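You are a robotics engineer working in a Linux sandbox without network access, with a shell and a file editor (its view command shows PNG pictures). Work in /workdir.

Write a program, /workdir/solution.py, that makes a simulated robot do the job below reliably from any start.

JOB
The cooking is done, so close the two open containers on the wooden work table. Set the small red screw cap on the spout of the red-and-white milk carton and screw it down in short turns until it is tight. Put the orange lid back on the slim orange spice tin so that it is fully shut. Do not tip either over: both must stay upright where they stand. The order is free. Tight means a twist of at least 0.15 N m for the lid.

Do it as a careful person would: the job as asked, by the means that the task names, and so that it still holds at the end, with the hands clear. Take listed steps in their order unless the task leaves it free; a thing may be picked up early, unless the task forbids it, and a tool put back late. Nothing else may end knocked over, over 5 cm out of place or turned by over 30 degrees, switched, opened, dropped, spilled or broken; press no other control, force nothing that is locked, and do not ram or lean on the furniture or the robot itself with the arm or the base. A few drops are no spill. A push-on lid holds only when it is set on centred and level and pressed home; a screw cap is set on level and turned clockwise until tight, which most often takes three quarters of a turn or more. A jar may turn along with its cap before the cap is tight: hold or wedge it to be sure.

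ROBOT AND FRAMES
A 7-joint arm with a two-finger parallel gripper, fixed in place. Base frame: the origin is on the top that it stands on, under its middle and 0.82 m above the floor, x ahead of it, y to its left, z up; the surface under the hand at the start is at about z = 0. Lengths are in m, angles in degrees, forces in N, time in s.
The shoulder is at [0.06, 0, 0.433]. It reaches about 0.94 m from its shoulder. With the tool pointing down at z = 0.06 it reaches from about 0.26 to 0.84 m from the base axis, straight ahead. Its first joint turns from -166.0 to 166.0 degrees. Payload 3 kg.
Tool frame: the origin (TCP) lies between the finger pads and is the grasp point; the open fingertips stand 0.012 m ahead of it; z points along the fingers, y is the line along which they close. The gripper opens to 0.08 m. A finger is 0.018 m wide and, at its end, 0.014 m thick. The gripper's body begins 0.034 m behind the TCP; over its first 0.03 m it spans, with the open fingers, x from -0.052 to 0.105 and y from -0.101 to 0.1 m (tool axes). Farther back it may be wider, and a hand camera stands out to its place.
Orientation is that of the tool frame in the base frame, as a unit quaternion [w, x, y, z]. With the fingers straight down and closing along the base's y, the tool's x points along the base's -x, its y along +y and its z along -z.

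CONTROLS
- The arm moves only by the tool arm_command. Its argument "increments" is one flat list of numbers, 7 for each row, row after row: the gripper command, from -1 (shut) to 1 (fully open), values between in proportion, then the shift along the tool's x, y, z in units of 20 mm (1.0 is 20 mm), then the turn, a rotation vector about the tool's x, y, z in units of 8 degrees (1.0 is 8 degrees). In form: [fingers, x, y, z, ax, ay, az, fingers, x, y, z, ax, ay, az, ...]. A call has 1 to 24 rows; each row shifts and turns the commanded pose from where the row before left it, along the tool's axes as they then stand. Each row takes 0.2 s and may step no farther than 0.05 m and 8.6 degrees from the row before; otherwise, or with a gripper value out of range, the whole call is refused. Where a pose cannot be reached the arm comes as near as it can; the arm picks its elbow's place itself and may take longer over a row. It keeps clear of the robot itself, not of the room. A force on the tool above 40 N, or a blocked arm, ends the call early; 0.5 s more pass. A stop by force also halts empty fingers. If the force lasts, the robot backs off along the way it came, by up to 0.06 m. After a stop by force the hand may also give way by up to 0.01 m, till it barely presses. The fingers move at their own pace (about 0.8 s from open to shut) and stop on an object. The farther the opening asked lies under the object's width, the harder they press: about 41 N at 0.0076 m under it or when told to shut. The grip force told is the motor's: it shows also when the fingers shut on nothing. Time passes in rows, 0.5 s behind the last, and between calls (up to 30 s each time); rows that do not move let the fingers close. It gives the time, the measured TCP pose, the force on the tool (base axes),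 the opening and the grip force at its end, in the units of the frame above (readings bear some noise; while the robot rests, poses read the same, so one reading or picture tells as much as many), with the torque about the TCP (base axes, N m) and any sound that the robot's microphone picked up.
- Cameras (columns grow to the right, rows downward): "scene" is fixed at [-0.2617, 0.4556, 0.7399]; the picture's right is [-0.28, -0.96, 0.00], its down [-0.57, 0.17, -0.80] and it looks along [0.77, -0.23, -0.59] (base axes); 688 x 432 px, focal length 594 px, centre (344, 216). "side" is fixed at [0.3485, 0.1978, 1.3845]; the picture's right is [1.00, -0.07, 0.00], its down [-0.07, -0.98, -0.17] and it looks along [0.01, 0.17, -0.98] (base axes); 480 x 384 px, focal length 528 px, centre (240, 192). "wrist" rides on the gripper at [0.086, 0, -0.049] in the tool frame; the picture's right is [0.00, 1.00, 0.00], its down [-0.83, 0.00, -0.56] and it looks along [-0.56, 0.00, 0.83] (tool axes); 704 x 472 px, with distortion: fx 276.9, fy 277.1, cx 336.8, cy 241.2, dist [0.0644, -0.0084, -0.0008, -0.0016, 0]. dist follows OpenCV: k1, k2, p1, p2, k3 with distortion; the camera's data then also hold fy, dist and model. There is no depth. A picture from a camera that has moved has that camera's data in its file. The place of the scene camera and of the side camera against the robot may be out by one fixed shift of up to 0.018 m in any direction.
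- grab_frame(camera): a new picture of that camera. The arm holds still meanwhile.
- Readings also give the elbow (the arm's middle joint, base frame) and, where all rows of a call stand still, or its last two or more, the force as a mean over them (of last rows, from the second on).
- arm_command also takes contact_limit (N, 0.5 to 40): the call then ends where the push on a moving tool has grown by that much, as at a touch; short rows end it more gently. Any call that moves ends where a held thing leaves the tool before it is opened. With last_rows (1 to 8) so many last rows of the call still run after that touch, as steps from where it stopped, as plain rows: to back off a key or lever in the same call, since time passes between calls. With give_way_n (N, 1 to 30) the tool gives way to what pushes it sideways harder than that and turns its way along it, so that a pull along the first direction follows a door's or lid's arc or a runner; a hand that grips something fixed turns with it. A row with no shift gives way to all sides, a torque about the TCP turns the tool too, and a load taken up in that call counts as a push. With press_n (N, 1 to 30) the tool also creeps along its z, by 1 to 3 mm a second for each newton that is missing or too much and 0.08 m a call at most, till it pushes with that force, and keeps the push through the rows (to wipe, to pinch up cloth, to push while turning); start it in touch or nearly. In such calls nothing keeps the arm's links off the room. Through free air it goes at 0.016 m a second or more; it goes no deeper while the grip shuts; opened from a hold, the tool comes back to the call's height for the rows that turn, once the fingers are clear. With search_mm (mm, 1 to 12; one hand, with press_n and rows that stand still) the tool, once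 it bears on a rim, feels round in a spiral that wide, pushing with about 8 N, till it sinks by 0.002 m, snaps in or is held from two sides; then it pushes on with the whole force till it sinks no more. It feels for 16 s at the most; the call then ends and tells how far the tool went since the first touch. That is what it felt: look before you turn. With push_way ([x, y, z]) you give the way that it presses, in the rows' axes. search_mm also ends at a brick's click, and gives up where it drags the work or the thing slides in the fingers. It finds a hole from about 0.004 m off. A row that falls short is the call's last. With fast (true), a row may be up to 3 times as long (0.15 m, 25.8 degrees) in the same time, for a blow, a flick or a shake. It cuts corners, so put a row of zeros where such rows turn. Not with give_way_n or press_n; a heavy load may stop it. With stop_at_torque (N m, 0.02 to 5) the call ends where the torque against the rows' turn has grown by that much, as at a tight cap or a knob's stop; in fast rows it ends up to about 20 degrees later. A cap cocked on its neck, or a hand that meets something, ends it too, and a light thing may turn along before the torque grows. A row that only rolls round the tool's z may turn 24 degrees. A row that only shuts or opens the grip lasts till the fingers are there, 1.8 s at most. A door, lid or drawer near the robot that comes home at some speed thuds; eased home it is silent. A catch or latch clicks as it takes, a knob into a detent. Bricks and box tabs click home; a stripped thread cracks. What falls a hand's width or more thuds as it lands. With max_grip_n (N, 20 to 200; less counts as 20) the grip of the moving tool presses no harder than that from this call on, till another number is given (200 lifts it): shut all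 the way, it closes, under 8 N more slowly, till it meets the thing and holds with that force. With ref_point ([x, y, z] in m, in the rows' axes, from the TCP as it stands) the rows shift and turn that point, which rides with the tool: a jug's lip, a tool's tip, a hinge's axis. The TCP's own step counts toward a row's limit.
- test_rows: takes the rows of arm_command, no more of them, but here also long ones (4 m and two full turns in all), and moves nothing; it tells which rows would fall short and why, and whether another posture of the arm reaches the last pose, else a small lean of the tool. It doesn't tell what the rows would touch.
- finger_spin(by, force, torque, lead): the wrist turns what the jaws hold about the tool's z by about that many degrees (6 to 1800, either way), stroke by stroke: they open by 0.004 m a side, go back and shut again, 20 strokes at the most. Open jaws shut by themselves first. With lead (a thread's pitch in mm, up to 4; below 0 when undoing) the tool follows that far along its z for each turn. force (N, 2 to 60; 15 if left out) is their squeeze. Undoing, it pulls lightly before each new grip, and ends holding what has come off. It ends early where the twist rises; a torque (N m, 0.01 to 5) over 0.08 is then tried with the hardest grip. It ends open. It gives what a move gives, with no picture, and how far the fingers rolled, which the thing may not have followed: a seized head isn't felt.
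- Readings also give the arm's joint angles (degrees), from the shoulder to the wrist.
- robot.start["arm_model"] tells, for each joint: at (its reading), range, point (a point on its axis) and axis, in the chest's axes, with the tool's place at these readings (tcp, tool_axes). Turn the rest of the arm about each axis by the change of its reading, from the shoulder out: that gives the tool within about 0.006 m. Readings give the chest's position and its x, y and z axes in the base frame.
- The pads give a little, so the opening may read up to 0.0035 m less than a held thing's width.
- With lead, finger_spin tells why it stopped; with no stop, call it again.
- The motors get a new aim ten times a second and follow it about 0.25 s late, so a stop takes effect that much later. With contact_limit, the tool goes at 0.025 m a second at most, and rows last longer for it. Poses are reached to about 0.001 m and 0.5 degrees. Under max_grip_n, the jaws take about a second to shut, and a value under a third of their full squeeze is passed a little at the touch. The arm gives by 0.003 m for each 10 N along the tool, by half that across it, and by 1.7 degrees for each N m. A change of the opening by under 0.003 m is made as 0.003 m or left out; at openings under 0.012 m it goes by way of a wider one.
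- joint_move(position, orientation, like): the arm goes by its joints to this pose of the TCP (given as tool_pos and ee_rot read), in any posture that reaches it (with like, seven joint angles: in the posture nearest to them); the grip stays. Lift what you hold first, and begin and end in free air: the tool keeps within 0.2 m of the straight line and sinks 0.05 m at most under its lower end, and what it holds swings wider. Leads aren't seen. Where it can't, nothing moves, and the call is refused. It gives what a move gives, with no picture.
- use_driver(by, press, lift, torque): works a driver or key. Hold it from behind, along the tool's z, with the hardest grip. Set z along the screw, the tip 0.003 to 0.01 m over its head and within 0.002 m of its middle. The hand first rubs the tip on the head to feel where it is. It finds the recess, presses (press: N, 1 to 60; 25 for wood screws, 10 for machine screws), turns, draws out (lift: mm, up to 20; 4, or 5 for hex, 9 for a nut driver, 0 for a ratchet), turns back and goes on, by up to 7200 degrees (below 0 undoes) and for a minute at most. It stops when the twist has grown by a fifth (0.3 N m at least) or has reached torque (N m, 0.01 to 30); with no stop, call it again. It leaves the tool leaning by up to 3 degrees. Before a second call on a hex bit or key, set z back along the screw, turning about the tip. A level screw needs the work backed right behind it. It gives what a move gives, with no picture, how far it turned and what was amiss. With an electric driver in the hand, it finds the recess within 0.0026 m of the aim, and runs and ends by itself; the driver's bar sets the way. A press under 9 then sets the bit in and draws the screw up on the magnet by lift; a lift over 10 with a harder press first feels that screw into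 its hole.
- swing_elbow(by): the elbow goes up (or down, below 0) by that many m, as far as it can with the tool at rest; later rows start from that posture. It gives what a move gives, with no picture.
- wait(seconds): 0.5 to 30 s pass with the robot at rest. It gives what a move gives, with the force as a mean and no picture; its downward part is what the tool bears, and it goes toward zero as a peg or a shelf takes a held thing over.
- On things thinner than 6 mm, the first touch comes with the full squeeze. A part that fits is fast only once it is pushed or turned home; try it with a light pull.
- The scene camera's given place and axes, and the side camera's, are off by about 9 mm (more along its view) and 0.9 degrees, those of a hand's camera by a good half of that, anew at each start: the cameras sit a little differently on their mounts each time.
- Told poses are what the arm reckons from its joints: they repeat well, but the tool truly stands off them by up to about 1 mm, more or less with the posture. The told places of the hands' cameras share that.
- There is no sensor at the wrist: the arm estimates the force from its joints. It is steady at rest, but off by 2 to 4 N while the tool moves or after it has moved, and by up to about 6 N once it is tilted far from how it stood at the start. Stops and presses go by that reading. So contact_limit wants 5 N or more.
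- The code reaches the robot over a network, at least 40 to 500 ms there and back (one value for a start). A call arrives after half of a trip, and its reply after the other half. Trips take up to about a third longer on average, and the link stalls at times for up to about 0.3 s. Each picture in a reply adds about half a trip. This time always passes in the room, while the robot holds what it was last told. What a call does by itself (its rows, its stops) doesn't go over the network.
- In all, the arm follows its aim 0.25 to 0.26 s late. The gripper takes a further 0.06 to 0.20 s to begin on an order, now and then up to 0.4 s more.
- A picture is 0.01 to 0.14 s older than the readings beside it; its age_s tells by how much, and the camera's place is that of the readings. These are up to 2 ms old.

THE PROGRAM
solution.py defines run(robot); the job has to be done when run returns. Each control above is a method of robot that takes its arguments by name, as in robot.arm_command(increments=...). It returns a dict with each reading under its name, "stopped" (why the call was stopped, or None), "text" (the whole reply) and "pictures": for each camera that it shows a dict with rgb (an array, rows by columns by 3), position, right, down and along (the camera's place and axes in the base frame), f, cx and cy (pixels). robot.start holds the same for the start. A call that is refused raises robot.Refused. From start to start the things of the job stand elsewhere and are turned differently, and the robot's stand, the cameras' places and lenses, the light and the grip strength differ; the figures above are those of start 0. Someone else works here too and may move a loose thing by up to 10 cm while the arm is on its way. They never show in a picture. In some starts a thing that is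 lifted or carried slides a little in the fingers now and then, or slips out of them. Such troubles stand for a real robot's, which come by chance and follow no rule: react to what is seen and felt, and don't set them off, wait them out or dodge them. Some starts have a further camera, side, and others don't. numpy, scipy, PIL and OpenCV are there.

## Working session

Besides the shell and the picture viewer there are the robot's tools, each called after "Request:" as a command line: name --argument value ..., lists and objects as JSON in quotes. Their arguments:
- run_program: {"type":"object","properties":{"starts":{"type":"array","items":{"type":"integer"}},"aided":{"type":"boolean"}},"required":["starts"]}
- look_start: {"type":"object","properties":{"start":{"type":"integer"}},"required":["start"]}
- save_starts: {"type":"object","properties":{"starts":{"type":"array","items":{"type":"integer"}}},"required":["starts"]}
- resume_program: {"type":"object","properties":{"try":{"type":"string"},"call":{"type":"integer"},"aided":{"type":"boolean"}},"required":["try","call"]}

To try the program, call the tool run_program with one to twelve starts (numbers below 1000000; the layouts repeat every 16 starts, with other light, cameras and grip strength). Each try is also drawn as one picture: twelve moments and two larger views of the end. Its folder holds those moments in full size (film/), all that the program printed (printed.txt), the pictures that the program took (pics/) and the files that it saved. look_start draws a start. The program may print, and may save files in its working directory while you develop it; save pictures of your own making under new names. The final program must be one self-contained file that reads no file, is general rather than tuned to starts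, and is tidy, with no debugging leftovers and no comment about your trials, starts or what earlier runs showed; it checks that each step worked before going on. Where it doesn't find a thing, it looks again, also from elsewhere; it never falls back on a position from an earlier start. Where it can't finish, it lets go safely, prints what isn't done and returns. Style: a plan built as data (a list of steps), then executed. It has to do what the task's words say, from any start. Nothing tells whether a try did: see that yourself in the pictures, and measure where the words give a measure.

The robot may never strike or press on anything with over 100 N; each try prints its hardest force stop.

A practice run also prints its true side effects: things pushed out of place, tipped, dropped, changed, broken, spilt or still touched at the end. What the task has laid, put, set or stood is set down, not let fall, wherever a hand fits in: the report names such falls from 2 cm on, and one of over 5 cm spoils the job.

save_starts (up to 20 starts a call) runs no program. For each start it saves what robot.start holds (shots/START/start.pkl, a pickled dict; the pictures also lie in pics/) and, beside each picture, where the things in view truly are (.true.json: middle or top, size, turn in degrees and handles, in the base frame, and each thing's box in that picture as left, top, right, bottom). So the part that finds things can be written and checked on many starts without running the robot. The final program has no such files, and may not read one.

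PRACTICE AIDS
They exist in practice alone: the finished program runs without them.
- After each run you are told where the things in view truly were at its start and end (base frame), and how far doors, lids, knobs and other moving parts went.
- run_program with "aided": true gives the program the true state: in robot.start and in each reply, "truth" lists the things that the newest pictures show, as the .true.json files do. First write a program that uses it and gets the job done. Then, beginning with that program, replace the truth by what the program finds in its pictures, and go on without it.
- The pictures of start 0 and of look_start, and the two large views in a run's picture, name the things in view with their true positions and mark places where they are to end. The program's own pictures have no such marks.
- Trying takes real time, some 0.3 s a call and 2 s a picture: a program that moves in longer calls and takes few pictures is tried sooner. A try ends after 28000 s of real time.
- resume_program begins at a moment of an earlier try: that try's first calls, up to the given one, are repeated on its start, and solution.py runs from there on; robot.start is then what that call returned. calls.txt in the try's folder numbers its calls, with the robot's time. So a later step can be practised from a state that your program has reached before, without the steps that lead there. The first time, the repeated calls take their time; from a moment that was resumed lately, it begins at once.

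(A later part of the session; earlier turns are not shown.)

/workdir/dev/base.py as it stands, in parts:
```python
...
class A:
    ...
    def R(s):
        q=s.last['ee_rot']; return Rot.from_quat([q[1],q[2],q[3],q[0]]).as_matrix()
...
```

```bash
cd /workdir; cat > dev/handview.py <<'E'
import pickle,cv2,numpy as np
from scipy.spatial.transform import Rotation as Rot
L=pickle.load(open('runs/007_start15/log.pkl','rb'))
ims=[];last=None
for tag,r in L:
    if 'tool_pos' in r: last=r
    if 'taken' in r and 'scene' in r['pictures']:
        c=r['pictures']['scene']; q=last['ee_rot']; R=Rot.from_quat([q[1],q[2],q[3],q[0]]).as_matrix(); p=np.array(last['tool_pos'])
        C=np.array([c['right'],c['down'],c['along']])
        S=2.0
        im=cv2.resize(c['rgb'][:,:,::-1],None,fx=S,fy=S,interpolation=cv2.INTER_CUBIC)
        def pr(X):
            Y=C@(p+R@np.array(X)-c['position']); return (int((c['cx']+c['f']*Y[0]/Y[2])*S),int((c['cy']+c['f']*Y[1]/Y[2])*S))
        k=len(ims)
        for a in np.arange(-0.12,0.121,0.02):
            for z in np.arange(-0.24,0.021,0.02):
                X=[a,0,z] if k%2==0 else [0,a,z]
                cv2.circle(im,pr(X),2,(0,0,255) if abs(a)<1e-6 or abs(z)<1e-6 else (0,255,0),-1)
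        u,v=pr([0,0,0])
        ims.append(im[max(0,v-590):max(0,v-590)+660,u-330:u+330])
cv2.imwrite('v/a.png',np.vstack([np.hstack(ims[:2]),np.hstack(ims[2:])]))
E
python3 dev/handview.py
```

```text
(no output)
```

View /workdir/v/a.png

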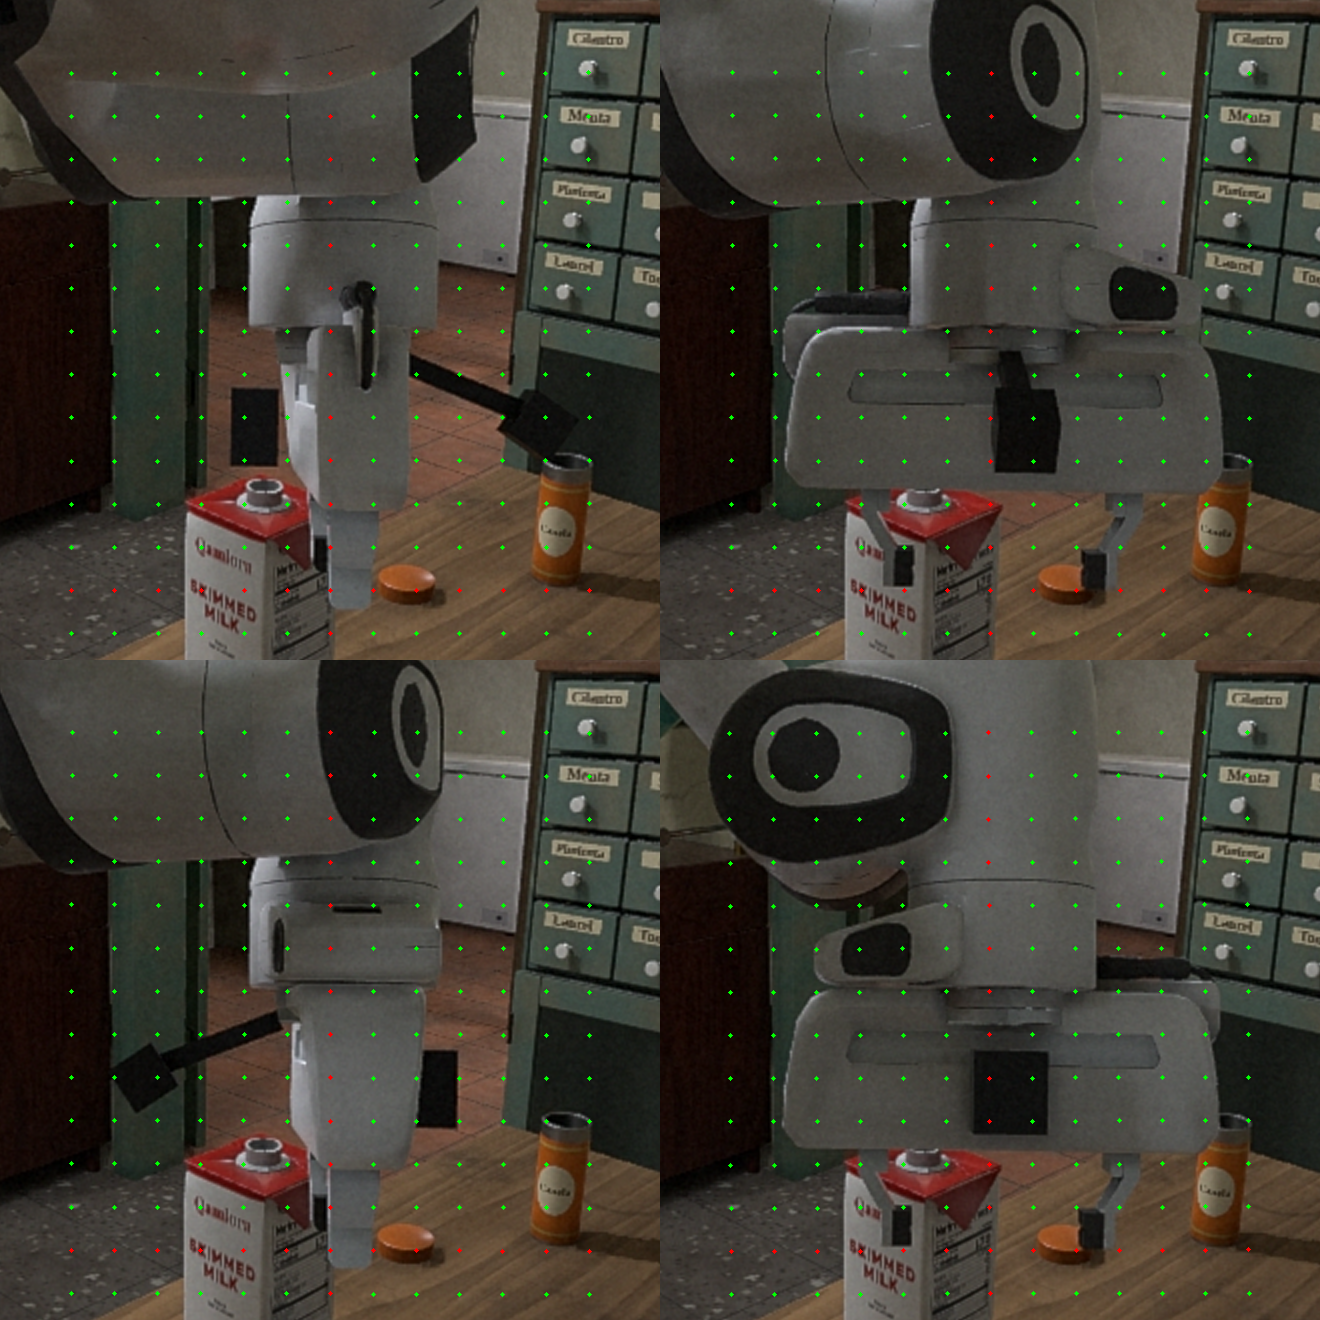

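Request:
save_starts --starts '[16,17,18,19,20,21,22,23,24,25,26,27,28,29,30,31,32,33,34,35]'

```text
shots/16: start.pkl, pics/000_scene.true.json, pics/000_wrist.true.json, pics/000_side.true.json
shots/17: start.pkl, pics/000_scene.true.json, pics/000_wrist.true.json, pics/000_side.true.json
shots/18: start.pkl, pics/000_scene.true.json, pics/000_wrist.true.json, pics/000_side.true.json
shots/19: start.pkl, pics/000_scene.true.json, pics/000_wrist.true.json, pics/000_side.true.json
shots/20: start.pkl, pics/000_scene.true.json, pics/000_wrist.true.json, pics/000_side.true.json
shots/21: start.pkl, pics/000_scene.true.json, pics/000_wrist.true.json, pics/000_side.true.json
shots/22: start.pkl, pics/000_scene.true.json, pics/000_wrist.true.json, pics/000_side.true.json
shots/23: start.pkl, pics/000_scene.true.json, pics/000_wrist.true.json, pics/000_side.true.json
shots/24: start.pkl, pics/000_scene.true.json, pics/000_wrist.true.json, pics/000_side.true.json
shots/25: start.pkl, pics/000_scene.true.json, pics/000_wrist.true.json, pics/000_side.true.json
shots/26: start.pkl, pics/000_scene.true.json, pics/000_wrist.true.json, pics/000_side.true.json
shots/27: start.pkl, pics/000_scene.true.json, pics/000_wrist.true.json, pics/000_side.true.json
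shots/28: start.pkl, pics/000_scene.true.json, pics/000_wrist.true.json, pics/000_side.true.json
shots/29: start.pkl, pics/000_scene.true.json, pics/000_wrist.true.json, pics/000_side.true.json
shots/30: start.pkl, pics/000_scene.true.json, pics/000_wrist.true.json, pics/000_side.true.json
shots/31: start.pkl, pics/000_scene.true.json, pics/000_wrist.true.json, pics/000_side.true.json
shots/32: start.pkl, pics/000_scene.true.json, pics/000_wrist.true.json, pics/000_side.true.json
shots/33: start.pkl, pics/000_scene.true.json, pics/000_wrist.true.json, pics/000_side.true.json
shots/34: start.pkl, pics/000_scene.true.json, pics/000_wrist.true.json, pics/000_side.true.json
shots/35: start.pkl, pics/000_scene.true.json, pics/000_wrist.true.json, pics/000_side.true.json
```

Request:
save_starts --starts '[36,37,38,39,40,41,42,43,44,45,46,47,1000,20001,300002,400003,555555,777777,888888,999999]'

```text
shots/36: start.pkl, pics/000_scene.true.json, pics/000_wrist.true.json, pics/000_side.true.json
shots/37: start.pkl, pics/000_scene.true.json, pics/000_wrist.true.json, pics/000_side.true.json
shots/38: start.pkl, pics/000_scene.true.json, pics/000_wrist.true.json, pics/000_side.true.json
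shots/39: start.pkl, pics/000_scene.true.json, pics/000_wrist.true.json, pics/000_side.true.json
shots/40: start.pkl, pics/000_scene.true.json, pics/000_wrist.true.json, pics/000_side.true.json
shots/41: start.pkl, pics/000_scene.true.json, pics/000_wrist.true.json, pics/000_side.true.json
shots/42: start.pkl, pics/000_scene.true.json, pics/000_wrist.true.json, pics/000_side.true.json
shots/43: start.pkl, pics/000_scene.true.json, pics/000_wrist.true.json, pics/000_side.true.json
shots/44: start.pkl, pics/000_scene.true.json, pics/000_wrist.true.json, pics/000_side.true.json
shots/45: start.pkl, pics/000_scene.true.json, pics/000_wrist.true.json, pics/000_side.true.json
shots/46: start.pkl, pics/000_scene.true.json, pics/000_wrist.true.json, pics/000_side.true.json
shots/47: start.pkl, pics/000_scene.true.json, pics/000_wrist.true.json, pics/000_side.true.json
shots/1000: start.pkl, pics/000_scene.true.json, pics/000_wrist.true.json, pics/000_side.true.json
shots/20001: start.pkl, pics/000_scene.true.json, pics/000_wrist.true.json, pics/000_side.true.json
shots/300002: start.pkl, pics/000_scene.true.json, pics/000_wrist.true.json, pics/000_side.true.json
shots/400003: start.pkl, pics/000_scene.true.json, pics/000_wrist.true.json, pics/000_side.true.json
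shots/555555: start.pkl, pics/000_scene.true.json, pics/000_wrist.true.json, pics/000_side.true.json
shots/777777: start.pkl, pics/000_scene.true.json, pics/000_wrist.true.json, pics/000_side.true.json
shots/888888: start.pkl, pics/000_scene.true.json, pics/000_wrist.true.json, pics/000_side.true.json
shots/999999: start.pkl, pics/000_scene.true.json, pics/000_wrist.true.json, pics/000_side.true.json
```

```bash
cd /workdir; cat > dev/stats.py <<'E'
import pickle,json,glob,os,numpy as np,cv2
def truth(s):
    T={}
    for f in glob.glob(f'shots/{s}/pics/*.true.json'):
        for t in json.load(open(f))['things']: T[t['name']]=t
    return T
if __name__=='__main__':
  rows={k:[] for k in ['lid','cinnamon tin lid','cinnamon tin','wood']}
  for s in sorted(map(int,os.listdir('shots'))):
    d=pickle.load(open(f'shots/{s}/start.pkl','rb')); T=truth(s)
    if s>=16: print(s,s%16,list(d['pictures']),[(n[:5],T[n]['centre'][:2],T[n]['yaw']) for n in ['milk carton','cinnamon tin'] if n in T]) if s in(16,17,18,22,32,38,1000,20001,555555,999999) else None
    for cam,p in d['pictures'].items():
        im=p['rgb'].astype(float)
        for t in json.load(open(f'shots/{s}/pics/000_{cam}.true.json'))['things']:
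            if t['name'] in rows:
                l,tp,r,b=t['box']; 
                if r-l<8 or b-tp<8: continue
                w=im[(3*tp+b)//4:(tp+3*b)//4,(3*l+r)//4:(l+3*r)//4].reshape(-1,3)
                rows[t['name']].append(np.median(w,0))
                if t['name']=='cinnamon tin lid':
                    w=im[max(0,tp-15):b+15,max(0,l-15):r+15].reshape(-1,3); rows['wood'].append(np.median(w,0))
  for k,v in rows.items():
    v=np.array(v); print(k,len(v))
    for n,x in (('R',v[:,0]),('G/R',v[:,1]/v[:,0]),('B/R',v[:,2]/v[:,0])): print('   ',n,np.round(np.percentile(x,[0,5,25,50,75,95,100]),2))
  # told mount
  from scipy.spatial.transform import Rotation as Rot
  M=[]
  for s in sorted(map(int,os.listdir('shots'))):
    d=pickle.load(open(f'shots/{s}/start.pkl','rb')); w=d['pictures']['wrist']; m=d['arm_model']
    R=np.array(m['tool_axes']).T; p=np.array(m['tcp'])+d['chest position']
    M.append(np.r_[R.T@(w['position']-p),R.T@w['along'],R.T@w['right'],w['f'],w['cx'],w['cy'],w['dist'][0]])
  M=np.array(M); np.set_printoptions(precision=5,suppress=True); print(M.mean(0)); print(M.std(0))
E
python3 dev/stats.py
```

```text
Traceback (most recent call last):
  File "/workdir/dev/stats.py", line 16, in <module>
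    l,tp,r,b=t['box'];
             ~^^^^^^^
KeyError: 'box'
```

```bash
cd /workdir; sed -i "s/if t\['name'\] in rows:/if t['name'] in rows and 'box' in t:/" dev/stats.py; python3 dev/stats.py
```

```text
16 0 ['scene', 'wrist', 'side'] [('milk ', [0.311, 0.219], -156.0), ('cinna', [0.445, 0.582], -165.0)]
17 1 ['scene', 'wrist', 'side'] [('milk ', [0.229, 0.286], 59.0), ('cinna', [0.535, 0.547], -53.0)]
18 2 ['scene', 'wrist', 'side'] [('milk ', [0.506, 0.337], -120.0), ('cinna', [0.619, 0.479], 134.0)]
22 6 ['scene', 'wrist', 'side'] [('milk ', [0.316, -0.052], -6.0), ('cinna', [0.787, 0.086], 102.0)]
32 0 ['scene', 'wrist', 'side'] [('milk ', [0.311, 0.219], -156.0), ('cinna', [0.445, 0.582], -165.0)]
38 6 ['scene', 'wrist', 'side'] [('milk ', [0.316, -0.052], -6.0), ('cinna', [0.787, 0.086], 102.0)]
1000 8 ['scene', 'wrist', 'side'] [('milk ', [0.211, 0.299], -161.0), ('cinna', [0.535, 0.544], 160.0)]
20001 1 ['scene', 'wrist', 'side'] [('milk ', [0.229, 0.286], 59.0), ('cinna', [0.535, 0.547], -53.0)]
555555 3 ['scene', 'wrist', 'side'] [('milk ', [0.583, 0.389], 117.0), ('cinna', [0.498, 0.348], -32.0)]
999999 15 ['scene', 'wrist', 'side'] [('milk ', [0.317, 0.233], -46.0), ('cinna', [0.587, 0.511], -31.0)]
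lid 101
    R [nan nan nan nan nan nan nan]
    G/R [nan nan nan nan nan nan nan]
    B/R [nan nan nan nan nan nan nan]
cinnamon tin lid 60
    R [129.   137.95 147.88 160.   175.   201.15 210.  ]
    G/R [0.46 0.49 0.51 0.52 0.54 0.57 0.64]
    B/R [0.16 0.17 0.19 0.21 0.24 0.33 0.45]
cinnamon tin 165
    R [  7.   17.6  30.   91.  132.  158.  193. ]
    G/R [0.43 0.48 0.51 0.56 0.77 0.96 2.29]
    B/R [0.08 0.11 0.13 0.23 0.48 0.74 2.71]
wood 60
    R [ 88.    92.85 100.   108.5  119.   135.3  148.  ]
    G/R [0.66 0.69 0.71 0.73 0.75 0.77 0.79]
    B/R [0.39 0.42 0.43 0.45 0.48 0.52 0.53]
[  0.08603   0.00002  -0.04906  -0.56236   0.00001   0.82689  -0.00009
   1.       -0.00007 276.9     336.8     241.2       0.0644 ]
[0.00034 0.00016 0.00035 0.00079 0.00091 0.00055 0.00093 0.      0.00089
 0.      0.      0.      0.     ]
numpy/_core/fromnumeric.py:3860: RuntimeWarning: Mean of empty slice.
  return _methods._mean(a, axis=axis, dtype=dtype,
numpy/_core/_methods.py:136: RuntimeWarning: invalid value encountered in divide
  ret = um.true_divide(
```

```bash
cd /workdir; cat > dev/base2.py <<'E'
import numpy as np, pickle, json
from scipy.spatial.transform import Rotation as Rot
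np.set_printoptions(precision=4,suppress=True,linewidth=160)
def down(yaw,lean=0.0):
    return Rot.from_euler('z',yaw,degrees=True).as_matrix()@np.diag([-1.,1,-1])@Rot.from_euler('y',-lean,degrees=True).as_matrix()
class B:
    def __init__(s,robot,g=1.0):
        s.r=robot; s.g=g; s.log=[]; s.truth={}; s.note(robot.start)
        if 'tool_pos' not in robot.start: s.note(robot.wait(seconds=0.5))
        s.sync()
    def sync(s):
        s.p=np.array(s.last['tool_pos']); q=s.last['ee_rot']; s.R=Rot.from_quat([q[1],q[2],q[3],q[0]]).as_matrix()
        y=np.degrees(np.arctan2(-s.R[1,0],-s.R[0,0])); j=s.last['joint angles']; y0=j[0]+j[2]-j[6]
        s.yaw=y+360*np.round((y0-y)/360); s.lean=np.degrees(np.arcsin(-s.R[2,0]))
    def note(s,rep,tag=''):
        if 'tool_pos' in rep: s.last=rep
        for t in rep.get('truth',[]) or []: s.truth[t['name']]=t
        s.log.append((tag,rep,getattr(s,'p',None),getattr(s,'R',None)))
        return rep
    def go(s,p,yaw=None,lean=None,tag='',step=0.04,ang=8.0,**k):
        yaw=s.yaw if yaw is None else yaw; lean=s.lean if lean is None else lean
        a=np.r_[s.p,s.yaw,s.lean]; b=np.r_[p,yaw,lean]
        n=int(max(1,np.ceil(np.linalg.norm(b[:3]-a[:3])/step),np.ceil(np.linalg.norm(b[3:]-a[3:])/ang)))
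        rows=[]
        for i in range(1,n+1):
            w=a+(b-a)*i/n; R=down(w[3],w[4])
            rows.append([s.g,*(s.R.T@(w[:3]-s.p)/0.02),*(Rot.from_matrix(s.R.T@R).as_rotvec(degrees=True)/8)])
            s.p,s.R=w[:3],R
        s.yaw,s.lean=yaw,lean
        for i in range(0,n,24):
            rep=s.cmd(rows[i:i+24],tag,**k)
            if rep['stopped']: s.sync(); break
        return rep
    def cmd(s,rows,tag='',**k):
        rep=s.note(s.r.arm_command(increments=[float(x) for r in rows for x in r],**k),tag)
        if tag or rep['stopped']: s.show(tag,rep)
        return rep
    def show(s,tag,rep):
        print(tag,'t',rep['t'],'p',rep['tool_pos'],'F',rep.get('mean force',rep['wrist_force']),'T',rep['torque'],'w',rep['gripper_width'],rep['gripper_force'],(rep['stopped'] or '')[:50],rep.get('heard',''))
    def grip(s,g,**k):
        s.g=g; return s.cmd([[g,0,0,0,0,0,0]],'grip',**k)
    def pic(s,tag='',cam='wrist'):
        return s.note(s.r.grab_frame(camera=cam),tag)
    def save(s,name='log.pkl'):
        pickle.dump(s.log,open(name,'wb'))
E
cat > dev/e7.py <<'E'
def run(robot):
    a=B(robot)
    m=np.array([0.197,0.322,0]); t=np.array([0.602,0.488,0]); c=np.array([0.375,0.262,0]); l=np.array([0.453,0.481,0])
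    Z=lambda z:np.array([0,0,z])
    a.go(m+Z(0.36),60,0); a.pic('carton')
    for yaw,z in ((60,0.26),(150,0.26),(240,0.26),(240,0.225),(150,0.225),(60,0.225),(-30,0.225),(-30,0.30)):
        a.go(m+Z(z),yaw,0); a.pic('carton'); print(a.last['joint angles'],a.last['tool_pos'])
    rng=np.random.default_rng(0)
    a.go(m+Z(0.24),60,0)
    for i in range(10):
        a.go(m+Z(0.24)+rng.normal(size=3)*[0.02,0.02,0.005]*(1 if i<5 else 0.1)); a.go(m+Z(0.24)); a.pic('repeat')
    a.go(m+Z(0.30)); a.go(c+Z(0.30),40,-20); a.pic('stereo')
    for d in ([0.04,0,0],[0,0.04,0],[-0.04,0,0],[0,-0.04,0]):
        a.go(c+Z(0.30)+d); a.pic('stereo')
    for yaw,z in ((40,0.26),(130,0.26),(220,0.26),(220,0.12),(220,0.06),(220,0.03)):
        a.go(c+Z(z),yaw,0); a.pic('cap')
    a.go(c+Z(0.26)); a.go(l+Z(0.26))
    for yaw,z in ((220,0.26),(220,0.10),(130,0.10),(40,0.10),(40,0.04),(130,0.04),(220,0.04)):
        a.go(l+Z(z),yaw,0); a.pic('lid')
    a.go(l+Z(0.26)); a.go(t+Z(0.26))
    for yaw,z in ((220,0.26),(220,0.17),(130,0.17),(40,0.17),(40,0.135),(130,0.135),(220,0.135)):
        a.go(t+Z(z),yaw,0); a.pic('tin')
    a.save()
E
cat dev/base2.py dev/e7.py > solution.py
```

```text
(no output)
```

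Request:
run_program --starts '[5]' --aided true

```text
start 5: the program ran to its end; ended at 95 s after 104 calls; force stops 0; side effects: none; picture: runs/010_start5/film.png
truly, at the start (base frame, m): milk carton middle [0.197, 0.322, 0.099], turned -152.0 degrees; cinnamon tin middle [0.602, 0.488, 0.054], turned -18.0 degrees; glazed bowl middle [0.47, 0.166, 0.025], turned -42.0 degrees; lid middle [0.375, 0.262, 0.006], turned 135.0 degrees; green-banded coffee cup middle [0.574, 0.239, 0.029], turned 165.0 degrees; unshelled almond middle [0.366, 0.082, 0.015], turned -131.0 degrees; unshelled almond middle [0.389, 0.06, 0.015], turned -137.0 degrees; unshelled almond middle [0.418, 0.034, 0.015], turned -135.0 degrees; coffee mill wheel middle [0.633, -0.082, 0.183], turned to 0.0 degrees (shut 0.0, open 360.0); unshelled almond middle [0.331, 0.048, 0.015], turned -131.0 degrees; unshelled almond middle [0.358, 0.024, 0.015], turned -145.0 degrees; almond basket middle [0.357, 0.025, 0.015], turned -135.0 degrees; chocolate box middle [0.689, 0.385, 0.05], turned -127.0 degrees; unshelled almond middle [0.38, -0.001, 0.015], turned -131.0 degrees; cinnamon tin lid middle [0.453, 0.481, 0.007], turned 135.0 degrees; unshelled almond middle [0.299, 0.017, 0.015], turned -126.0 degrees
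truly, at the end (base frame, m): milk carton middle [0.197, 0.322, 0.099], turned -152.0 degrees; cinnamon tin middle [0.602, 0.488, 0.054], turned -18.0 degrees; chocolate box middle [0.689, 0.385, 0.05], turned -127.0 degrees; cinnamon tin lid middle [0.453, 0.481, 0.007], turned 135.0 degrees; noodle box middle [0.781, 0.463, 0.06], turned -141.0 degrees; green-banded coffee cup middle [0.574, 0.239, 0.029], turned 165.0 degrees; left table drawer middle [0.464, 0.363, -0.13], slid to 0.0 (shut 0.0, open 0.328); brass weight middle [0.813, 0.269, 0.018], turned -135.0 degrees; brass weight middle [0.845, 0.301, 0.022], turned -135.0 degrees; brass weight middle [0.788, 0.244, 0.014], turned -135.0 degrees; brass weight middle [0.884, 0.339, 0.03], turned -135.0 degrees; lid middle [0.375, 0.262, 0.006], turned 135.0 degrees; glazed bowl middle [0.47, 0.166, 0.025], turned -42.0 degrees
truly, parts that move: coffee mill wheel turns from 0 (shut) to 360 (open) degrees: 0 at the start, 0 to 0 on the way, 0 at the end; left table drawer slides from 0 (shut) to 328 (open) mm: 0 at the start, 0 to 0 on the way, 0 at the end
[53.7, -15.1, 15.1, 165.0, 8.2, 29.7, 1.3] [0.1964, 0.3216, 0.2595]
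[65.9, -14.6, 1.2, 164.9, 0.5, 29.6, -83.4] [0.1969, 0.3221, 0.26]
[81.1, -15.1, -16.0, 165.0, -8.2, 29.6, -167.4] [0.1965, 0.3219, 0.2594]
[82.3, -7.7, -16.9, 165.2, -5.7, 22.3, -169.2] [0.1973, 0.3217, 0.2255]
[70.9, -7.2, -4.4, 165.2, -1.2, 22.1, -82.2] [0.1971, 0.3218, 0.2245]
[59.7, -7.3, 7.9, 165.4, 2.6, 21.8, 5.2] [0.1971, 0.3217, 0.2244]
[52.4, -7.5, 16.1, 165.4, 5.1, 21.8, 93.8] [0.1964, 0.3219, 0.2244]
[53.9, -22.5, 14.6, 163.4, 8.9, 38.8, 90.5] [0.1974, 0.3218, 0.2999]
```

```bash
cd /workdir; cat > dev/rep.py <<'E'
import pickle,cv2,numpy as np
from scipy.spatial.transform import Rotation as Rot
np.set_printoptions(precision=2,suppress=True,linewidth=160)
L=pickle.load(open('runs/010_start5/log.pkl','rb'))
ref=None;ims=[]
for tag,r,p,R in L:
    if 'tool_pos' in r: last=r
    if tag in('carton','cap','lid','tin'): ims.append((tag,r['pictures']['wrist']['rgb'][:,:,::-1]))
    if tag=='repeat':
        w=r['pictures']['wrist']; C=np.array([w['right'],w['down'],w['along']])
        g=w['rgb'][:,:,1].astype(np.float32)
        if ref is None: ref=g
        pt,_,_=cv2.calcOpticalFlowPyrLK(ref.astype(np.uint8),g.astype(np.uint8),np.array([[[337,270]]],np.float32),None,winSize=(81,81))
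        X=np.array([0.197,0.322,0.19]); Y=C@(X-w['position']); u=277*Y[:2]/Y[2]
        print('read-cmd',(np.array(last['tool_pos'])-p)*1000,'cam-cmd',R.T@(w['position']-p-R@[0.086,0,-0.049])*1000,'along',(R.T@w['along']-[-0.5623,0,0.8269])*57,'pred',u,'seen',pt[0,0]-[337,270])
sel=[ims[i][1][120:420,190:490] for i in (1,4,6,11,13,14,16,19,21,23,26,28)]
cv2.imwrite('v/a.png',cv2.resize(np.vstack([np.hstack(sel[i:i+4]) for i in (0,4,8)]),None,fx=1.2,fy=1.2,interpolation=cv2.INTER_CUBIC))
E
python3 dev/rep.py
```

```text
read-cmd [-0.1 -0.1 -0.5] cam-cmd [ 0.22  0.34 -0.1 ] along [ 0.12 -0.02  0.09] pred [-0.5 33.8] seen [0. 0.]
read-cmd [-0.4  0.2 -0.3] cam-cmd [-0.08  0.62 -0.3 ] along [ 0.14 -0.04  0.1 ] pred [-1.07 33.12] seen [-0.63 -0.55]
read-cmd [ 0.3  0.1 -0.6] cam-cmd [-0.24  0.14  0.6 ] along [ 0.02 -0.05  0.02] pred [ 0.05 33.41] seen [ 0.59 -0.25]
read-cmd [ 0.4 -0.6 -0.1] cam-cmd [-0.09 -0.41 -0.5 ] along [0.19 0.03 0.13] pred [ 0.82 33.11] seen [0.93 0.01]
read-cmd [ 0.  -0.7 -0.7] cam-cmd [ 0.04 -0.37  0.  ] along [0.17 0.05 0.12] pred [ 0.62 33.93] seen [0.46 0.83]
read-cmd [-0.6  0.1 -0.4] cam-cmd [-0.03  0.71  0.1 ] along [ 0.1  -0.02  0.07] pred [-1.32 33.57] seen [-1.13 -0.2 ]
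read-cmd [-0.2  0.4 -0.5] cam-cmd [-0.61  0.7   0.2 ] along [ 0.09 -0.02  0.06] pred [-1.3 32.7] seen [-1.13 -0.93]
read-cmd [ 0.2  0.  -0.8] cam-cmd [-0.4  -0.34  0.2 ] along [ 0.12 -0.02  0.08] pred [ 0.92 33.2 ] seen [ 0.51 -0.15]
read-cmd [ 0.5  0.  -0.8] cam-cmd [-0.35 -0.26  0.3 ] along [ 0.11 -0.01  0.07] pred [ 0.72 33.36] seen [0.41 0.09]
read-cmd [ 0.3  0.  -0.3] cam-cmd [-0.27 -0.31 -0.2 ] along [ 0.12 -0.01  0.09] pred [ 0.8  32.87] seen [ 0.48 -0.49]
```

View /workdir/v/a.png

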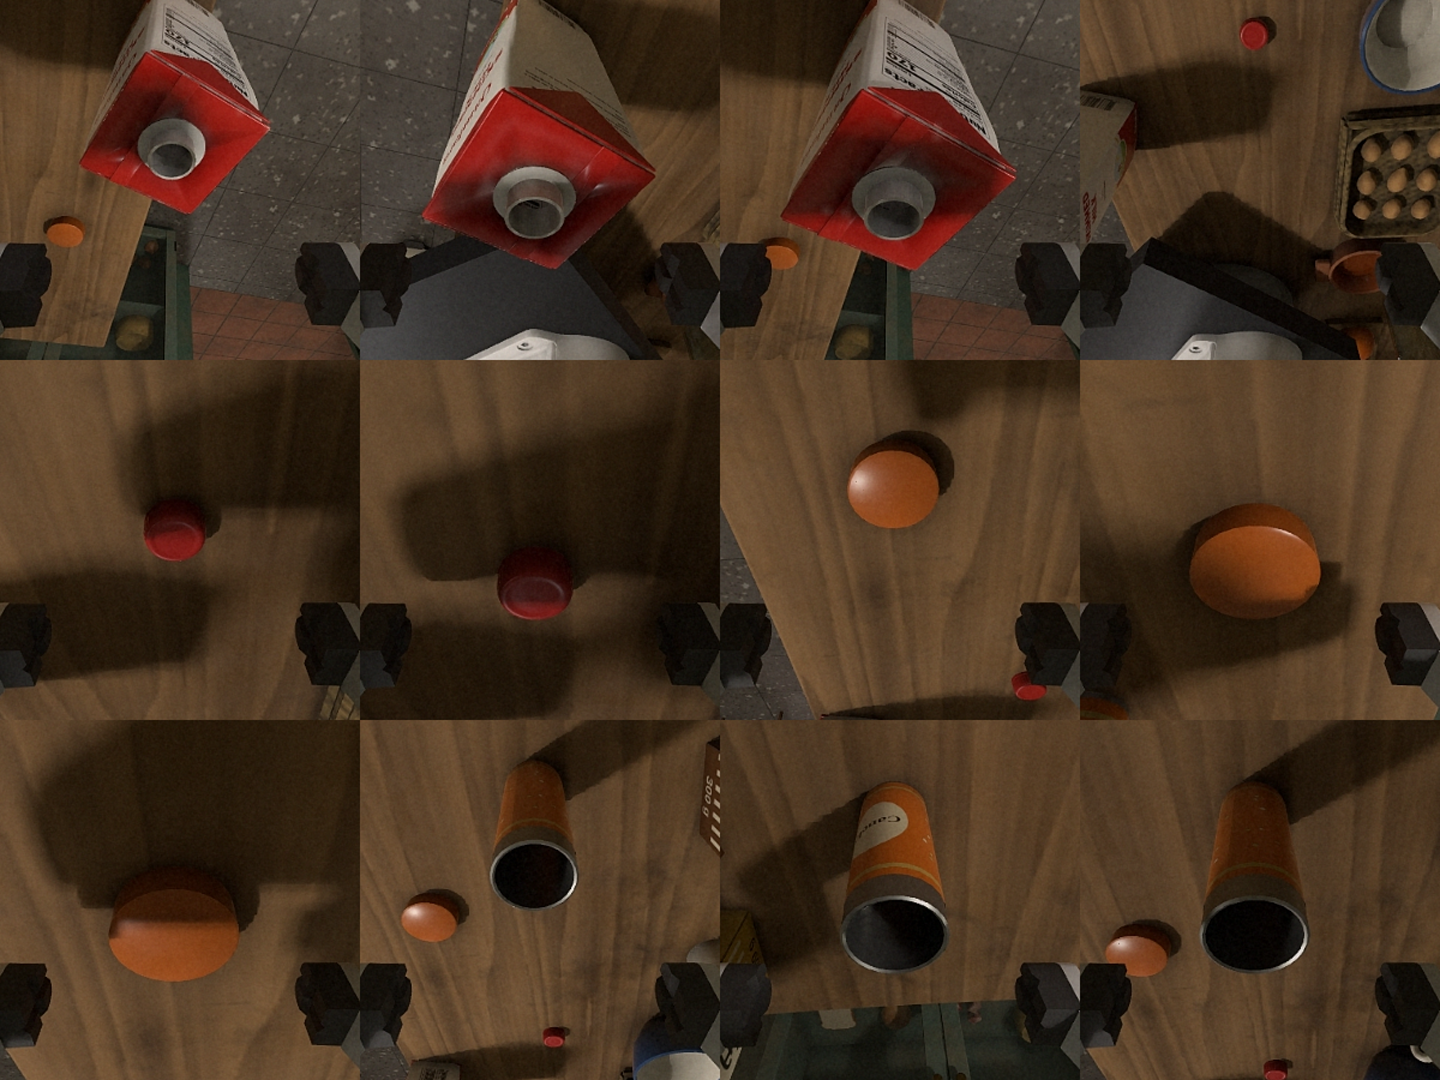

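```bash
cd /workdir; mkdir -p src; cat > src/10_head.py <<'E'
"""Close the milk carton with its screw cap and the spice tin with its push-on lid.

The parts are found by colour and size, then measured by fitting their outlines in
pictures of the hand's camera, whose mount is calibrated along the way. Grasps are
chosen for their room against the carton, the tin and a stereo map of the clutter.
Lengths are in m, angles in degrees, forces in N. A pose is (x, y, z, yaw, lean).
"""
from dataclasses import dataclass, field

import cv2
import numpy as np
from scipy.optimize import least_squares
from scipy.spatial import cKDTree
from scipy.spatial.transform import Rotation

UP = np.array([0.0, 0.0, 1.0])


@dataclass(frozen=True)
class Shape:
    """A part that is round about the vertical, or whose mouth is."""
    radius: float
    height: float
    circles: tuple      # (radius, height) of the circles that make up its outline
    colour: str


SHAPES = {
    "cap": Shape(0.0134, 0.0113, ((0.0134, 0.0), (0.0134, 0.0098), (0.0122, 0.0113)), "red"),
    "lid": Shape(0.0246, 0.014, ((0.0246, 0.0), (0.0246, 0.014)), "orange"),
    "carton": Shape(0.0345, 0.198, ((0.0175, 0.188), (0.011, 0.198)), "pale"),
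    "tin": Shape(0.020, 0.107, ((0.0192, 0.107),), "steel"),
}
CARTON_TOP = 0.185          # height of the carton's red top at its edges


class Trouble(Exception):
    """A step did not work; the text says why."""


def ramp(x, zero, one):
    return np.clip((x - zero) / (one - zero), 0.0, 1.0)


def turn(axis, degrees):
    return Rotation.from_euler(axis, degrees, degrees=True).as_matrix()


def ring(count, radius=1.0, z=0.0):
    angle = np.arange(count) * 2 * np.pi / count
    return np.c_[radius * np.cos(angle), radius * np.sin(angle), np.full(count, z)]


def unit(v):
    return v / np.maximum(np.linalg.norm(v, axis=-1, keepdims=True), 1e-12)


def apart(a, b):
    """The level distance between places."""
    return np.linalg.norm(np.asarray(a)[..., :2] - np.asarray(b)[..., :2], axis=-1)


def wrap(angle, period):
    return (angle + period / 2) % period - period / 2
E
cat > src/20_view.py <<'E'


# ---------------------------------------------------------------- pictures

CAMERA_PLACE = np.array([0.086, 0.0, -0.049])       # the hand's camera in the tool frame
CAMERA_AXES = np.array([[0.0, 1.0, 0.0], [-0.8269, 0.0, -0.5623], [-0.5623, 0.0, 0.8269]])


class View:
    """A picture with its camera. `mount` is the camera's shift and turn off its told place."""

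    def __init__(self, picture, mount=None):
        self.rgb = np.asarray(picture["rgb"])
        self.told_place = np.asarray(picture["position"], float)
        u, _, vt = np.linalg.svd([picture["right"], picture["down"], picture["along"]])
        self.told_axes = u @ vt
        self.focal = np.array([picture["f"], picture.get("fy", picture["f"])], float)
        self.centre = np.array([picture["cx"], picture["cy"]], float)
        self.dist = np.asarray(picture.get("dist", np.zeros(5)), float)
        self.matrix = np.array([[self.focal[0], 0, self.centre[0]], [0, self.focal[1], self.centre[1]], [0, 0, 1]])
        self.mount = np.zeros(6) if mount is None else mount

    def tool(self):
        """Place and axes of the tool, for a picture of the hand's camera."""
        axes = self.told_axes.T @ CAMERA_AXES
        return self.told_place - axes @ CAMERA_PLACE, axes

    def camera(self, mount=None):
        mount = self.mount if mount is None else mount
        axes = Rotation.from_rotvec(mount[3:]).as_matrix() @ self.told_axes
        return self.told_place + self.told_axes.T @ mount[:3], axes

    def project(self, points, mount=None):
        place, axes = self.camera(mount)
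        q = (points - place) @ axes.T
        depth = np.maximum(q[..., 2], 1e-3)
        x, y = np.clip(q[..., 0] / depth, -2, 2), np.clip(q[..., 1] / depth, -2, 2)
        k1, k2, p1, p2, k3 = self.dist
        rr = x * x + y * y
        radial = 1 + rr * (k1 + rr * (k2 + rr * k3))
        bent = np.stack([x * radial + 2 * p1 * x * y + p2 * (rr + 2 * x * x),
                         y * radial + 2 * p2 * x * y + p1 * (rr + 2 * y * y)], -1)
        return bent * self.focal + self.centre

    def rays(self, pixels):
        flat = cv2.undistortPoints(np.asarray(pixels, float).reshape(-1, 1, 2), self.matrix, self.dist)[:, 0]
        return np.c_[flat, np.ones(len(flat))] @ self.camera()[1]

    def on_level(self, pixels, z):
        """Where the pixels' rays meet the level z; far away for rays that do not go down."""
        place, rays = self.camera()[0], self.rays(pixels)
        return place + rays * ((z - place[2]) / np.minimum(rays[:, 2], -1e-3))[:, None]

    def inside(self, pixels, margin=2):
        limit = np.array(self.rgb.shape[1::-1]) - 1 - margin
        return np.all((pixels >= margin) & (pixels <= limit), axis=-1)

    def smooth(self, sigma):
        return cv2.GaussianBlur(self.rgb.astype(np.float32), (0, 0), sigma)


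def sample(image, pixels):
    """Values of an image at an (n, m, 2) array of pixel places."""
    pixels = pixels.astype(np.float32)
    return np.concatenate([cv2.remap(image, pixels[i:i + 30000], None, cv2.INTER_LINEAR)
                           for i in range(0, len(pixels), 30000)])


def tints(rgb):
    """Green and blue as parts of red: they stay the same in light and shade."""
    return (rgb[..., 1] + 3) / (rgb[..., 0] + 3), (rgb[..., 2] + 3) / (rgb[..., 0] + 3)


def colour_maps(view):
    green, blue = tints(view.smooth(0.8))
    return {"red": ramp(green, 0.50, 0.38) * ramp(green - blue, 0.24, 0.16),
            "orange": ramp(green, 0.67, 0.59) * ramp(green - blue, 0.12, 0.20) * ramp(blue, 0.42, 0.32),
            "pale": ramp(blue, 0.55, 0.70) * ramp(green, 0.65, 0.80)}


def likeness(view, maps, kind, feet):
    """How much the picture looks, from 0 to 1, as if such a thing stood at each of these feet."""
    shape = SHAPES[kind]
    sight = unit(feet + shape.height / 2 * UP - view.camera()[0])
    across = unit(np.cross(sight, UP))

    def share(colour, offsets):
        return sample(maps[colour], view.project(feet[:, None] + offsets)).mean(1)

    if kind == "carton":
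        top = share("red", np.r_[ring(12, 0.024, CARTON_TOP), ring(12, 0.030, CARTON_TOP)])
        spout = share("pale", np.r_[ring(8, 0.012, 0.190), ring(4, 0.005, 0.190)])
        return top * spout * (1 - share("red", ring(16, 0.060, CARTON_TOP)))
    if kind == "tin":
        def strips(sides):
            return np.stack([s * shape.radius * across + z * UP for s in sides
                             for z in np.linspace(0.005, 0.07, 6)], 1)
        body = ramp(share("orange", strips((-0.75, -0.4, 0.0, 0.4, 0.75))), 0.0, 0.7)
        mouth = share("pale", np.r_[ring(8, 0.015, shape.height), ring(4, 0.006, shape.height)])
        return body * mouth * (1 - share("orange", strips((-1.45, 1.45))))
    steep = np.abs(sight[:, 2:])
    upward = np.cross(across, sight) * (shape.radius * steep + shape.height / 2 * np.sqrt(1 - steep ** 2))

    def oval(disc):
        return (disc[None, :, :1] * (shape.radius * across)[:, None] + disc[None, :, 1:2] * upward[:, None]
                + shape.height / 2 * UP)
    body = share(shape.colour, oval(np.r_[ring(12, 0.8), ring(6, 0.45)]))
    return body * (1 - share(shape.colour, oval(ring(16, 1.35)))) ** 2


def spot(view, kind, near=None, within=0.15, count=3):
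    """The likeliest places of a thing in reach, as (likeness, foot), best first."""
    shape, maps = SHAPES[kind], colour_maps(view)
    mouth = kind in ("carton", "tin")
    seeds = cv2.blur(maps["pale" if mouth else shape.colour], (5, 5)) > 0.25
    if mouth:
        seeds &= cv2.dilate(maps["red" if kind == "carton" else "orange"], np.ones((61, 61))) > 0.8
    rows, columns = np.nonzero(seeds[::2, ::2])
    if not len(rows):
        return []
    level = {"carton": 0.190, "tin": shape.height}.get(kind, shape.height / 2)
    feet = view.on_level(2 * np.c_[columns, rows], level) * [1, 1, 0]
    feet = feet[(feet[:, 0] > 0.0) & (np.abs(apart(feet, [0.06, 0]) - 0.53) < 0.35)]
    if near is not None:
        feet = feet[apart(feet, near) < within]
    if not len(feet):
        return []
    scores, found = likeness(view, maps, kind, feet), []
    while len(found) < count and scores.max() > 0.15:
        best = scores.argmax()
        close = apart(feet, feet[best]) < 0.04
        found.append((float(scores[best]), feet[close & (scores > 0.95 * scores[best])].mean(0)))
        scores[close] = 0
    return found
E
cat > dev/t_spot.py <<'E'
import sys,os,pickle,time; sys.path.insert(0,'dev')
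exec(open('src/10_head.py').read()+open('src/20_view.py').read())
from stats import truth
N={'carton':'milk carton','tin':'cinnamon tin','cap':'lid','lid':'cinnamon tin lid'}
CAP={0:(.375,.262),9:(.339,.226),10:(.41,.297)}
grp={0:0,1:0,2:0,3:0,4:0,5:0,8:0,15:0,7:10,9:9,10:10,11:10,12:10,13:10,14:10}
t0=time.time(); bad=0
for s in sorted(map(int,os.listdir('shots'))):
    d=pickle.load(open(f'shots/{s}/start.pkl','rb')); T=truth(s); out=[]
    for k,n in N.items():
        if n in T: t=T[n]['centre']
        elif s%16 in grp: t=np.array(CAP[grp[s%16]])+([0,0] if k=='cap' else [.078,.219])
        else: t=[.393,-.037] if k=='cap' else [.603,.063]
        c=[(sc,f,cam) for cam,p in d['pictures'].items() for sc,f in spot(View(p),k)]
        good={cam:max([sc for sc,f,cc in c if cc==cam and apart(f,t)<0.045]+[0]) for cam in d['pictures']}
        fal=max([(sc,cam,np.round(f[:2],2).tolist()) for sc,f,cam in c if apart(f,t)>=0.045]+[(0,'',0)])
        flag=fal[0]>max(good.values())-0.1
        out.append('%s %s f%.1f%s'%(k,'/'.join('%.1f'%g for g in good.values()),fal[0],'!!'+str(fal[1:]) if flag else ''))
    if s<32 or '!!' in ''.join(out): print(s,' | '.join(out))
print(time.time()-t0)
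E
python3 dev/t_spot.py
```

```text
0 carton 0.9/0.0/0.3 f0.4 | tin 1.0/0.3/0.2 f0.3 | cap 0.8/1.0/0.0 f0.5 | lid 1.0/1.0/0.9 f0.7
1 carton 0.9/1.0/0.6 f0.4 | tin 1.0/0.8/0.0 f0.4 | cap 1.0/1.0/0.8 f0.5 | lid 1.0/1.0/0.9 f0.6
2 carton 0.0/1.0/0.5 f0.7 | tin 0.0/0.5/0.4 f1.0!!('scene', [0.67, 0.48]) | cap 1.0/1.0/0.0 f0.5 | lid 1.0/0.9/0.8 f0.7
3 carton 0.7/0.8/0.6 f0.3 | tin 0.0/1.0/1.0 f0.6 | cap 0.4/0.0/0.0 f1.0!!('wrist', [0.34, 0.23]) | lid 0.8/0.0/0.0 f1.0!!('wrist', [0.42, 0.45])
4 carton 0.9/0.9/0.6 f0.4 | tin 1.0/1.0/0.0 f0.3 | cap 0.0/0.0/0.0 f0.9!!('wrist', [0.34, 0.22]) | lid 0.0/0.0/0.0 f1.0!!('wrist', [0.42, 0.45])
5 carton 1.0/0.0/0.7 f0.4 | tin 1.0/0.8/0.5 f0.5 | cap 0.9/1.0/0.9 f0.6 | lid 1.0/1.0/0.8 f0.6
6 carton 1.0/0.0/0.7 f0.3 | tin 1.0/1.0/0.3 f1.0!!('wrist', [0.84, 0.06]) | cap 1.0/0.0/0.7 f1.0!!('wrist', [0.4, -0.09]) | lid 0.9/0.0/0.8 f1.0!!('wrist', [0.61, 0.01])
7 carton 0.8/1.0/0.9 f0.3 | tin 0.3/1.0/0.6 f1.0!!('side', [0.07, -0.25]) | cap 0.8/1.0/0.8 f0.5 | lid 0.7/1.0/0.9 f0.6
8 carton 0.6/1.0/0.4 f0.3 | tin 0.0/1.0/0.5 f0.4 | cap 0.9/1.0/1.0 f0.5 | lid 0.7/1.0/1.0 f0.8
9 carton 0.9/0.9/0.6 f0.3 | tin 0.7/1.0/0.5 f0.4 | cap 1.0/1.0/0.9 f0.5 | lid 0.6/1.0/0.9 f0.6
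10 carton 0.6/0.0/0.8 f0.3 | tin 1.0/0.8/0.3 f1.0!!('scene', [0.65, 0.56]) | cap 0.5/1.0/0.7 f0.5 | lid 0.6/0.8/0.9 f0.8
11 carton 0.7/0.0/0.5 f0.4 | tin 0.7/1.0/0.0 f0.7 | cap 0.7/1.0/0.7 f0.5 | lid 0.0/0.5/0.9 f0.8
12 carton 1.0/0.9/0.6 f0.2 | tin 0.9/0.0/0.0 f0.6 | cap 0.9/1.0/0.8 f0.5 | lid 1.0/0.9/0.9 f0.7
13 carton 0.9/0.0/0.6 f0.3 | tin 1.0/0.9/0.5 f0.5 | cap 1.0/1.0/0.9 f0.6 | lid 1.0/0.0/0.9 f0.8
14 carton 0.9/0.0/0.6 f0.3 | tin 0.8/0.0/0.0 f0.8!!('side', [0.04, -0.23]) | cap 0.0/0.0/0.0 f0.8!!('scene', [0.37, 0.25]) | lid 0.0/0.0/0.0 f0.9!!('scene', [0.45, 0.47])
15 carton 0.5/0.7/0.9 f0.3 | tin 0.8/1.0/0.2 f0.7 | cap 0.8/0.0/0.8 f0.5 | lid 0.8/1.0/0.9 f0.7
16 carton 0.8/0.0/0.5 f0.4 | tin 1.0/0.0/0.2 f0.4 | cap 1.0/0.0/0.9 f0.6 | lid 1.0/0.9/0.9 f0.9!!('wrist', [0.44, 0.6])
17 carton 0.8/0.0/0.8 f0.3 | tin 1.0/1.0/0.0 f0.3 | cap 0.9/0.9/0.0 f0.5 | lid 1.0/0.9/0.9 f0.6
18 carton 0.8/1.0/0.5 f0.3 | tin 1.0/0.8/0.3 f0.6 | cap 1.0/1.0/0.8 f0.5 | lid 0.8/0.9/0.8 f0.9!!('wrist', [0.62, 0.49])
19 carton 0.8/0.0/0.7 f0.3 | tin 0.9/0.0/0.3 f0.6 | cap 1.0/0.0/0.0 f0.7 | lid 1.0/0.0/0.0 f0.8
20 carton 0.9/0.0/0.7 f0.4 | tin 1.0/0.3/0.0 f0.4 | cap 0.0/1.0/0.0 f0.5 | lid 1.0/0.9/0.9 f0.6
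21 carton 1.0/0.0/0.8 f0.4 | tin 1.0/1.0/0.4 f0.4 | cap 0.9/1.0/0.7 f0.6 | lid 1.0/0.9/0.8 f0.6
22 carton 1.0/0.5/0.8 f0.4 | tin 1.0/1.0/0.7 f0.5 | cap 1.0/0.9/0.7 f0.7 | lid 0.0/0.0/0.9 f1.0!!('scene', [0.62, 0.01])
23 carton 1.0/0.0/0.5 f0.2 | tin 1.0/0.6/0.2 f0.5 | cap 0.9/1.0/0.8 f0.5 | lid 1.0/0.0/0.9 f0.7
24 carton 1.0/0.0/0.6 f0.4 | tin 0.9/0.9/0.5 f0.6 | cap 0.5/1.0/0.9 f0.5 | lid 1.0/1.0/1.0 f0.7
25 carton 0.7/1.0/0.5 f0.3 | tin 0.3/0.9/0.2 f0.4 | cap 0.0/1.0/0.7 f0.5 | lid 0.4/1.0/0.8 f0.6
26 carton 0.9/0.4/0.8 f0.3 | tin 0.9/0.3/0.5 f0.7 | cap 1.0/1.0/0.8 f0.6 | lid 1.0/0.0/0.8 f0.7
27 carton 0.9/0.9/0.6 f0.4 | tin 0.4/0.5/0.3 f0.4 | cap 1.0/1.0/0.9 f0.4 | lid 0.8/0.9/0.9 f0.8
28 carton 1.0/0.0/0.5 f0.3 | tin 0.8/0.0/0.2 f0.6 | cap 1.0/1.0/0.9 f0.6 | lid 1.0/0.0/0.9 f0.6
29 carton 0.9/0.0/0.5 f0.3 | tin 1.0/0.0/0.4 f0.7 | cap 0.0/1.0/1.0 f0.6 | lid 1.0/0.0/0.8 f0.9!!('scene', [0.49, 0.43])
30 carton 0.8/0.6/0.7 f0.3 | tin 0.8/1.0/0.3 f1.0!!('wrist', [0.59, 0.61]) | cap 1.0/1.0/0.7 f0.6 | lid 0.9/1.0/0.7 f0.6
31 carton 0.7/1.0/0.4 f0.3 | tin 0.8/0.9/0.0 f0.6 | cap 0.0/0.0/0.6 f0.5!!('wrist', [0.86, -0.28]) | lid 0.9/1.0/0.7 f0.6
36 carton 0.9/0.0/0.6 f0.3 | tin 1.0/0.0/0.4 f0.3 | cap 0.9/0.0/0.0 f0.8!!('side', [0.34, 0.22]) | lid 1.0/0.0/0.0 f0.9!!('wrist', [0.42, 0.45])
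38 carton 0.5/0.2/0.7 f0.3 | tin 0.5/1.0/0.3 f0.9!!('scene', [0.79, 0.14]) | cap 0.8/0.0/0.0 f1.0!!('wrist', [0.4, -0.09]) | lid 0.0/0.0/0.0 f1.0!!('wrist', [0.62, 0.01])
42 carton 0.8/0.5/0.9 f0.3 | tin 0.8/0.9/0.0 f1.0!!('side', [0.12, -0.2]) | cap 1.0/0.9/0.8 f0.8 | lid 1.0/1.0/0.9 f0.7
46 carton 0.8/0.9/0.7 f0.4 | tin 1.0/0.7/0.0 f0.4 | cap 1.0/1.0/0.8 f0.5 | lid 0.0/0.0/0.9 f1.0!!('scene', [0.47, 0.46])
555555 carton 0.8/0.9/0.7 f0.3 | tin 1.0/0.4/0.0 f0.4 | cap 1.0/0.0/0.8 f0.7 | lid 1.0/0.0/0.0 f1.0!!('wrist', [0.42, 0.44])
6.525788307189941
```

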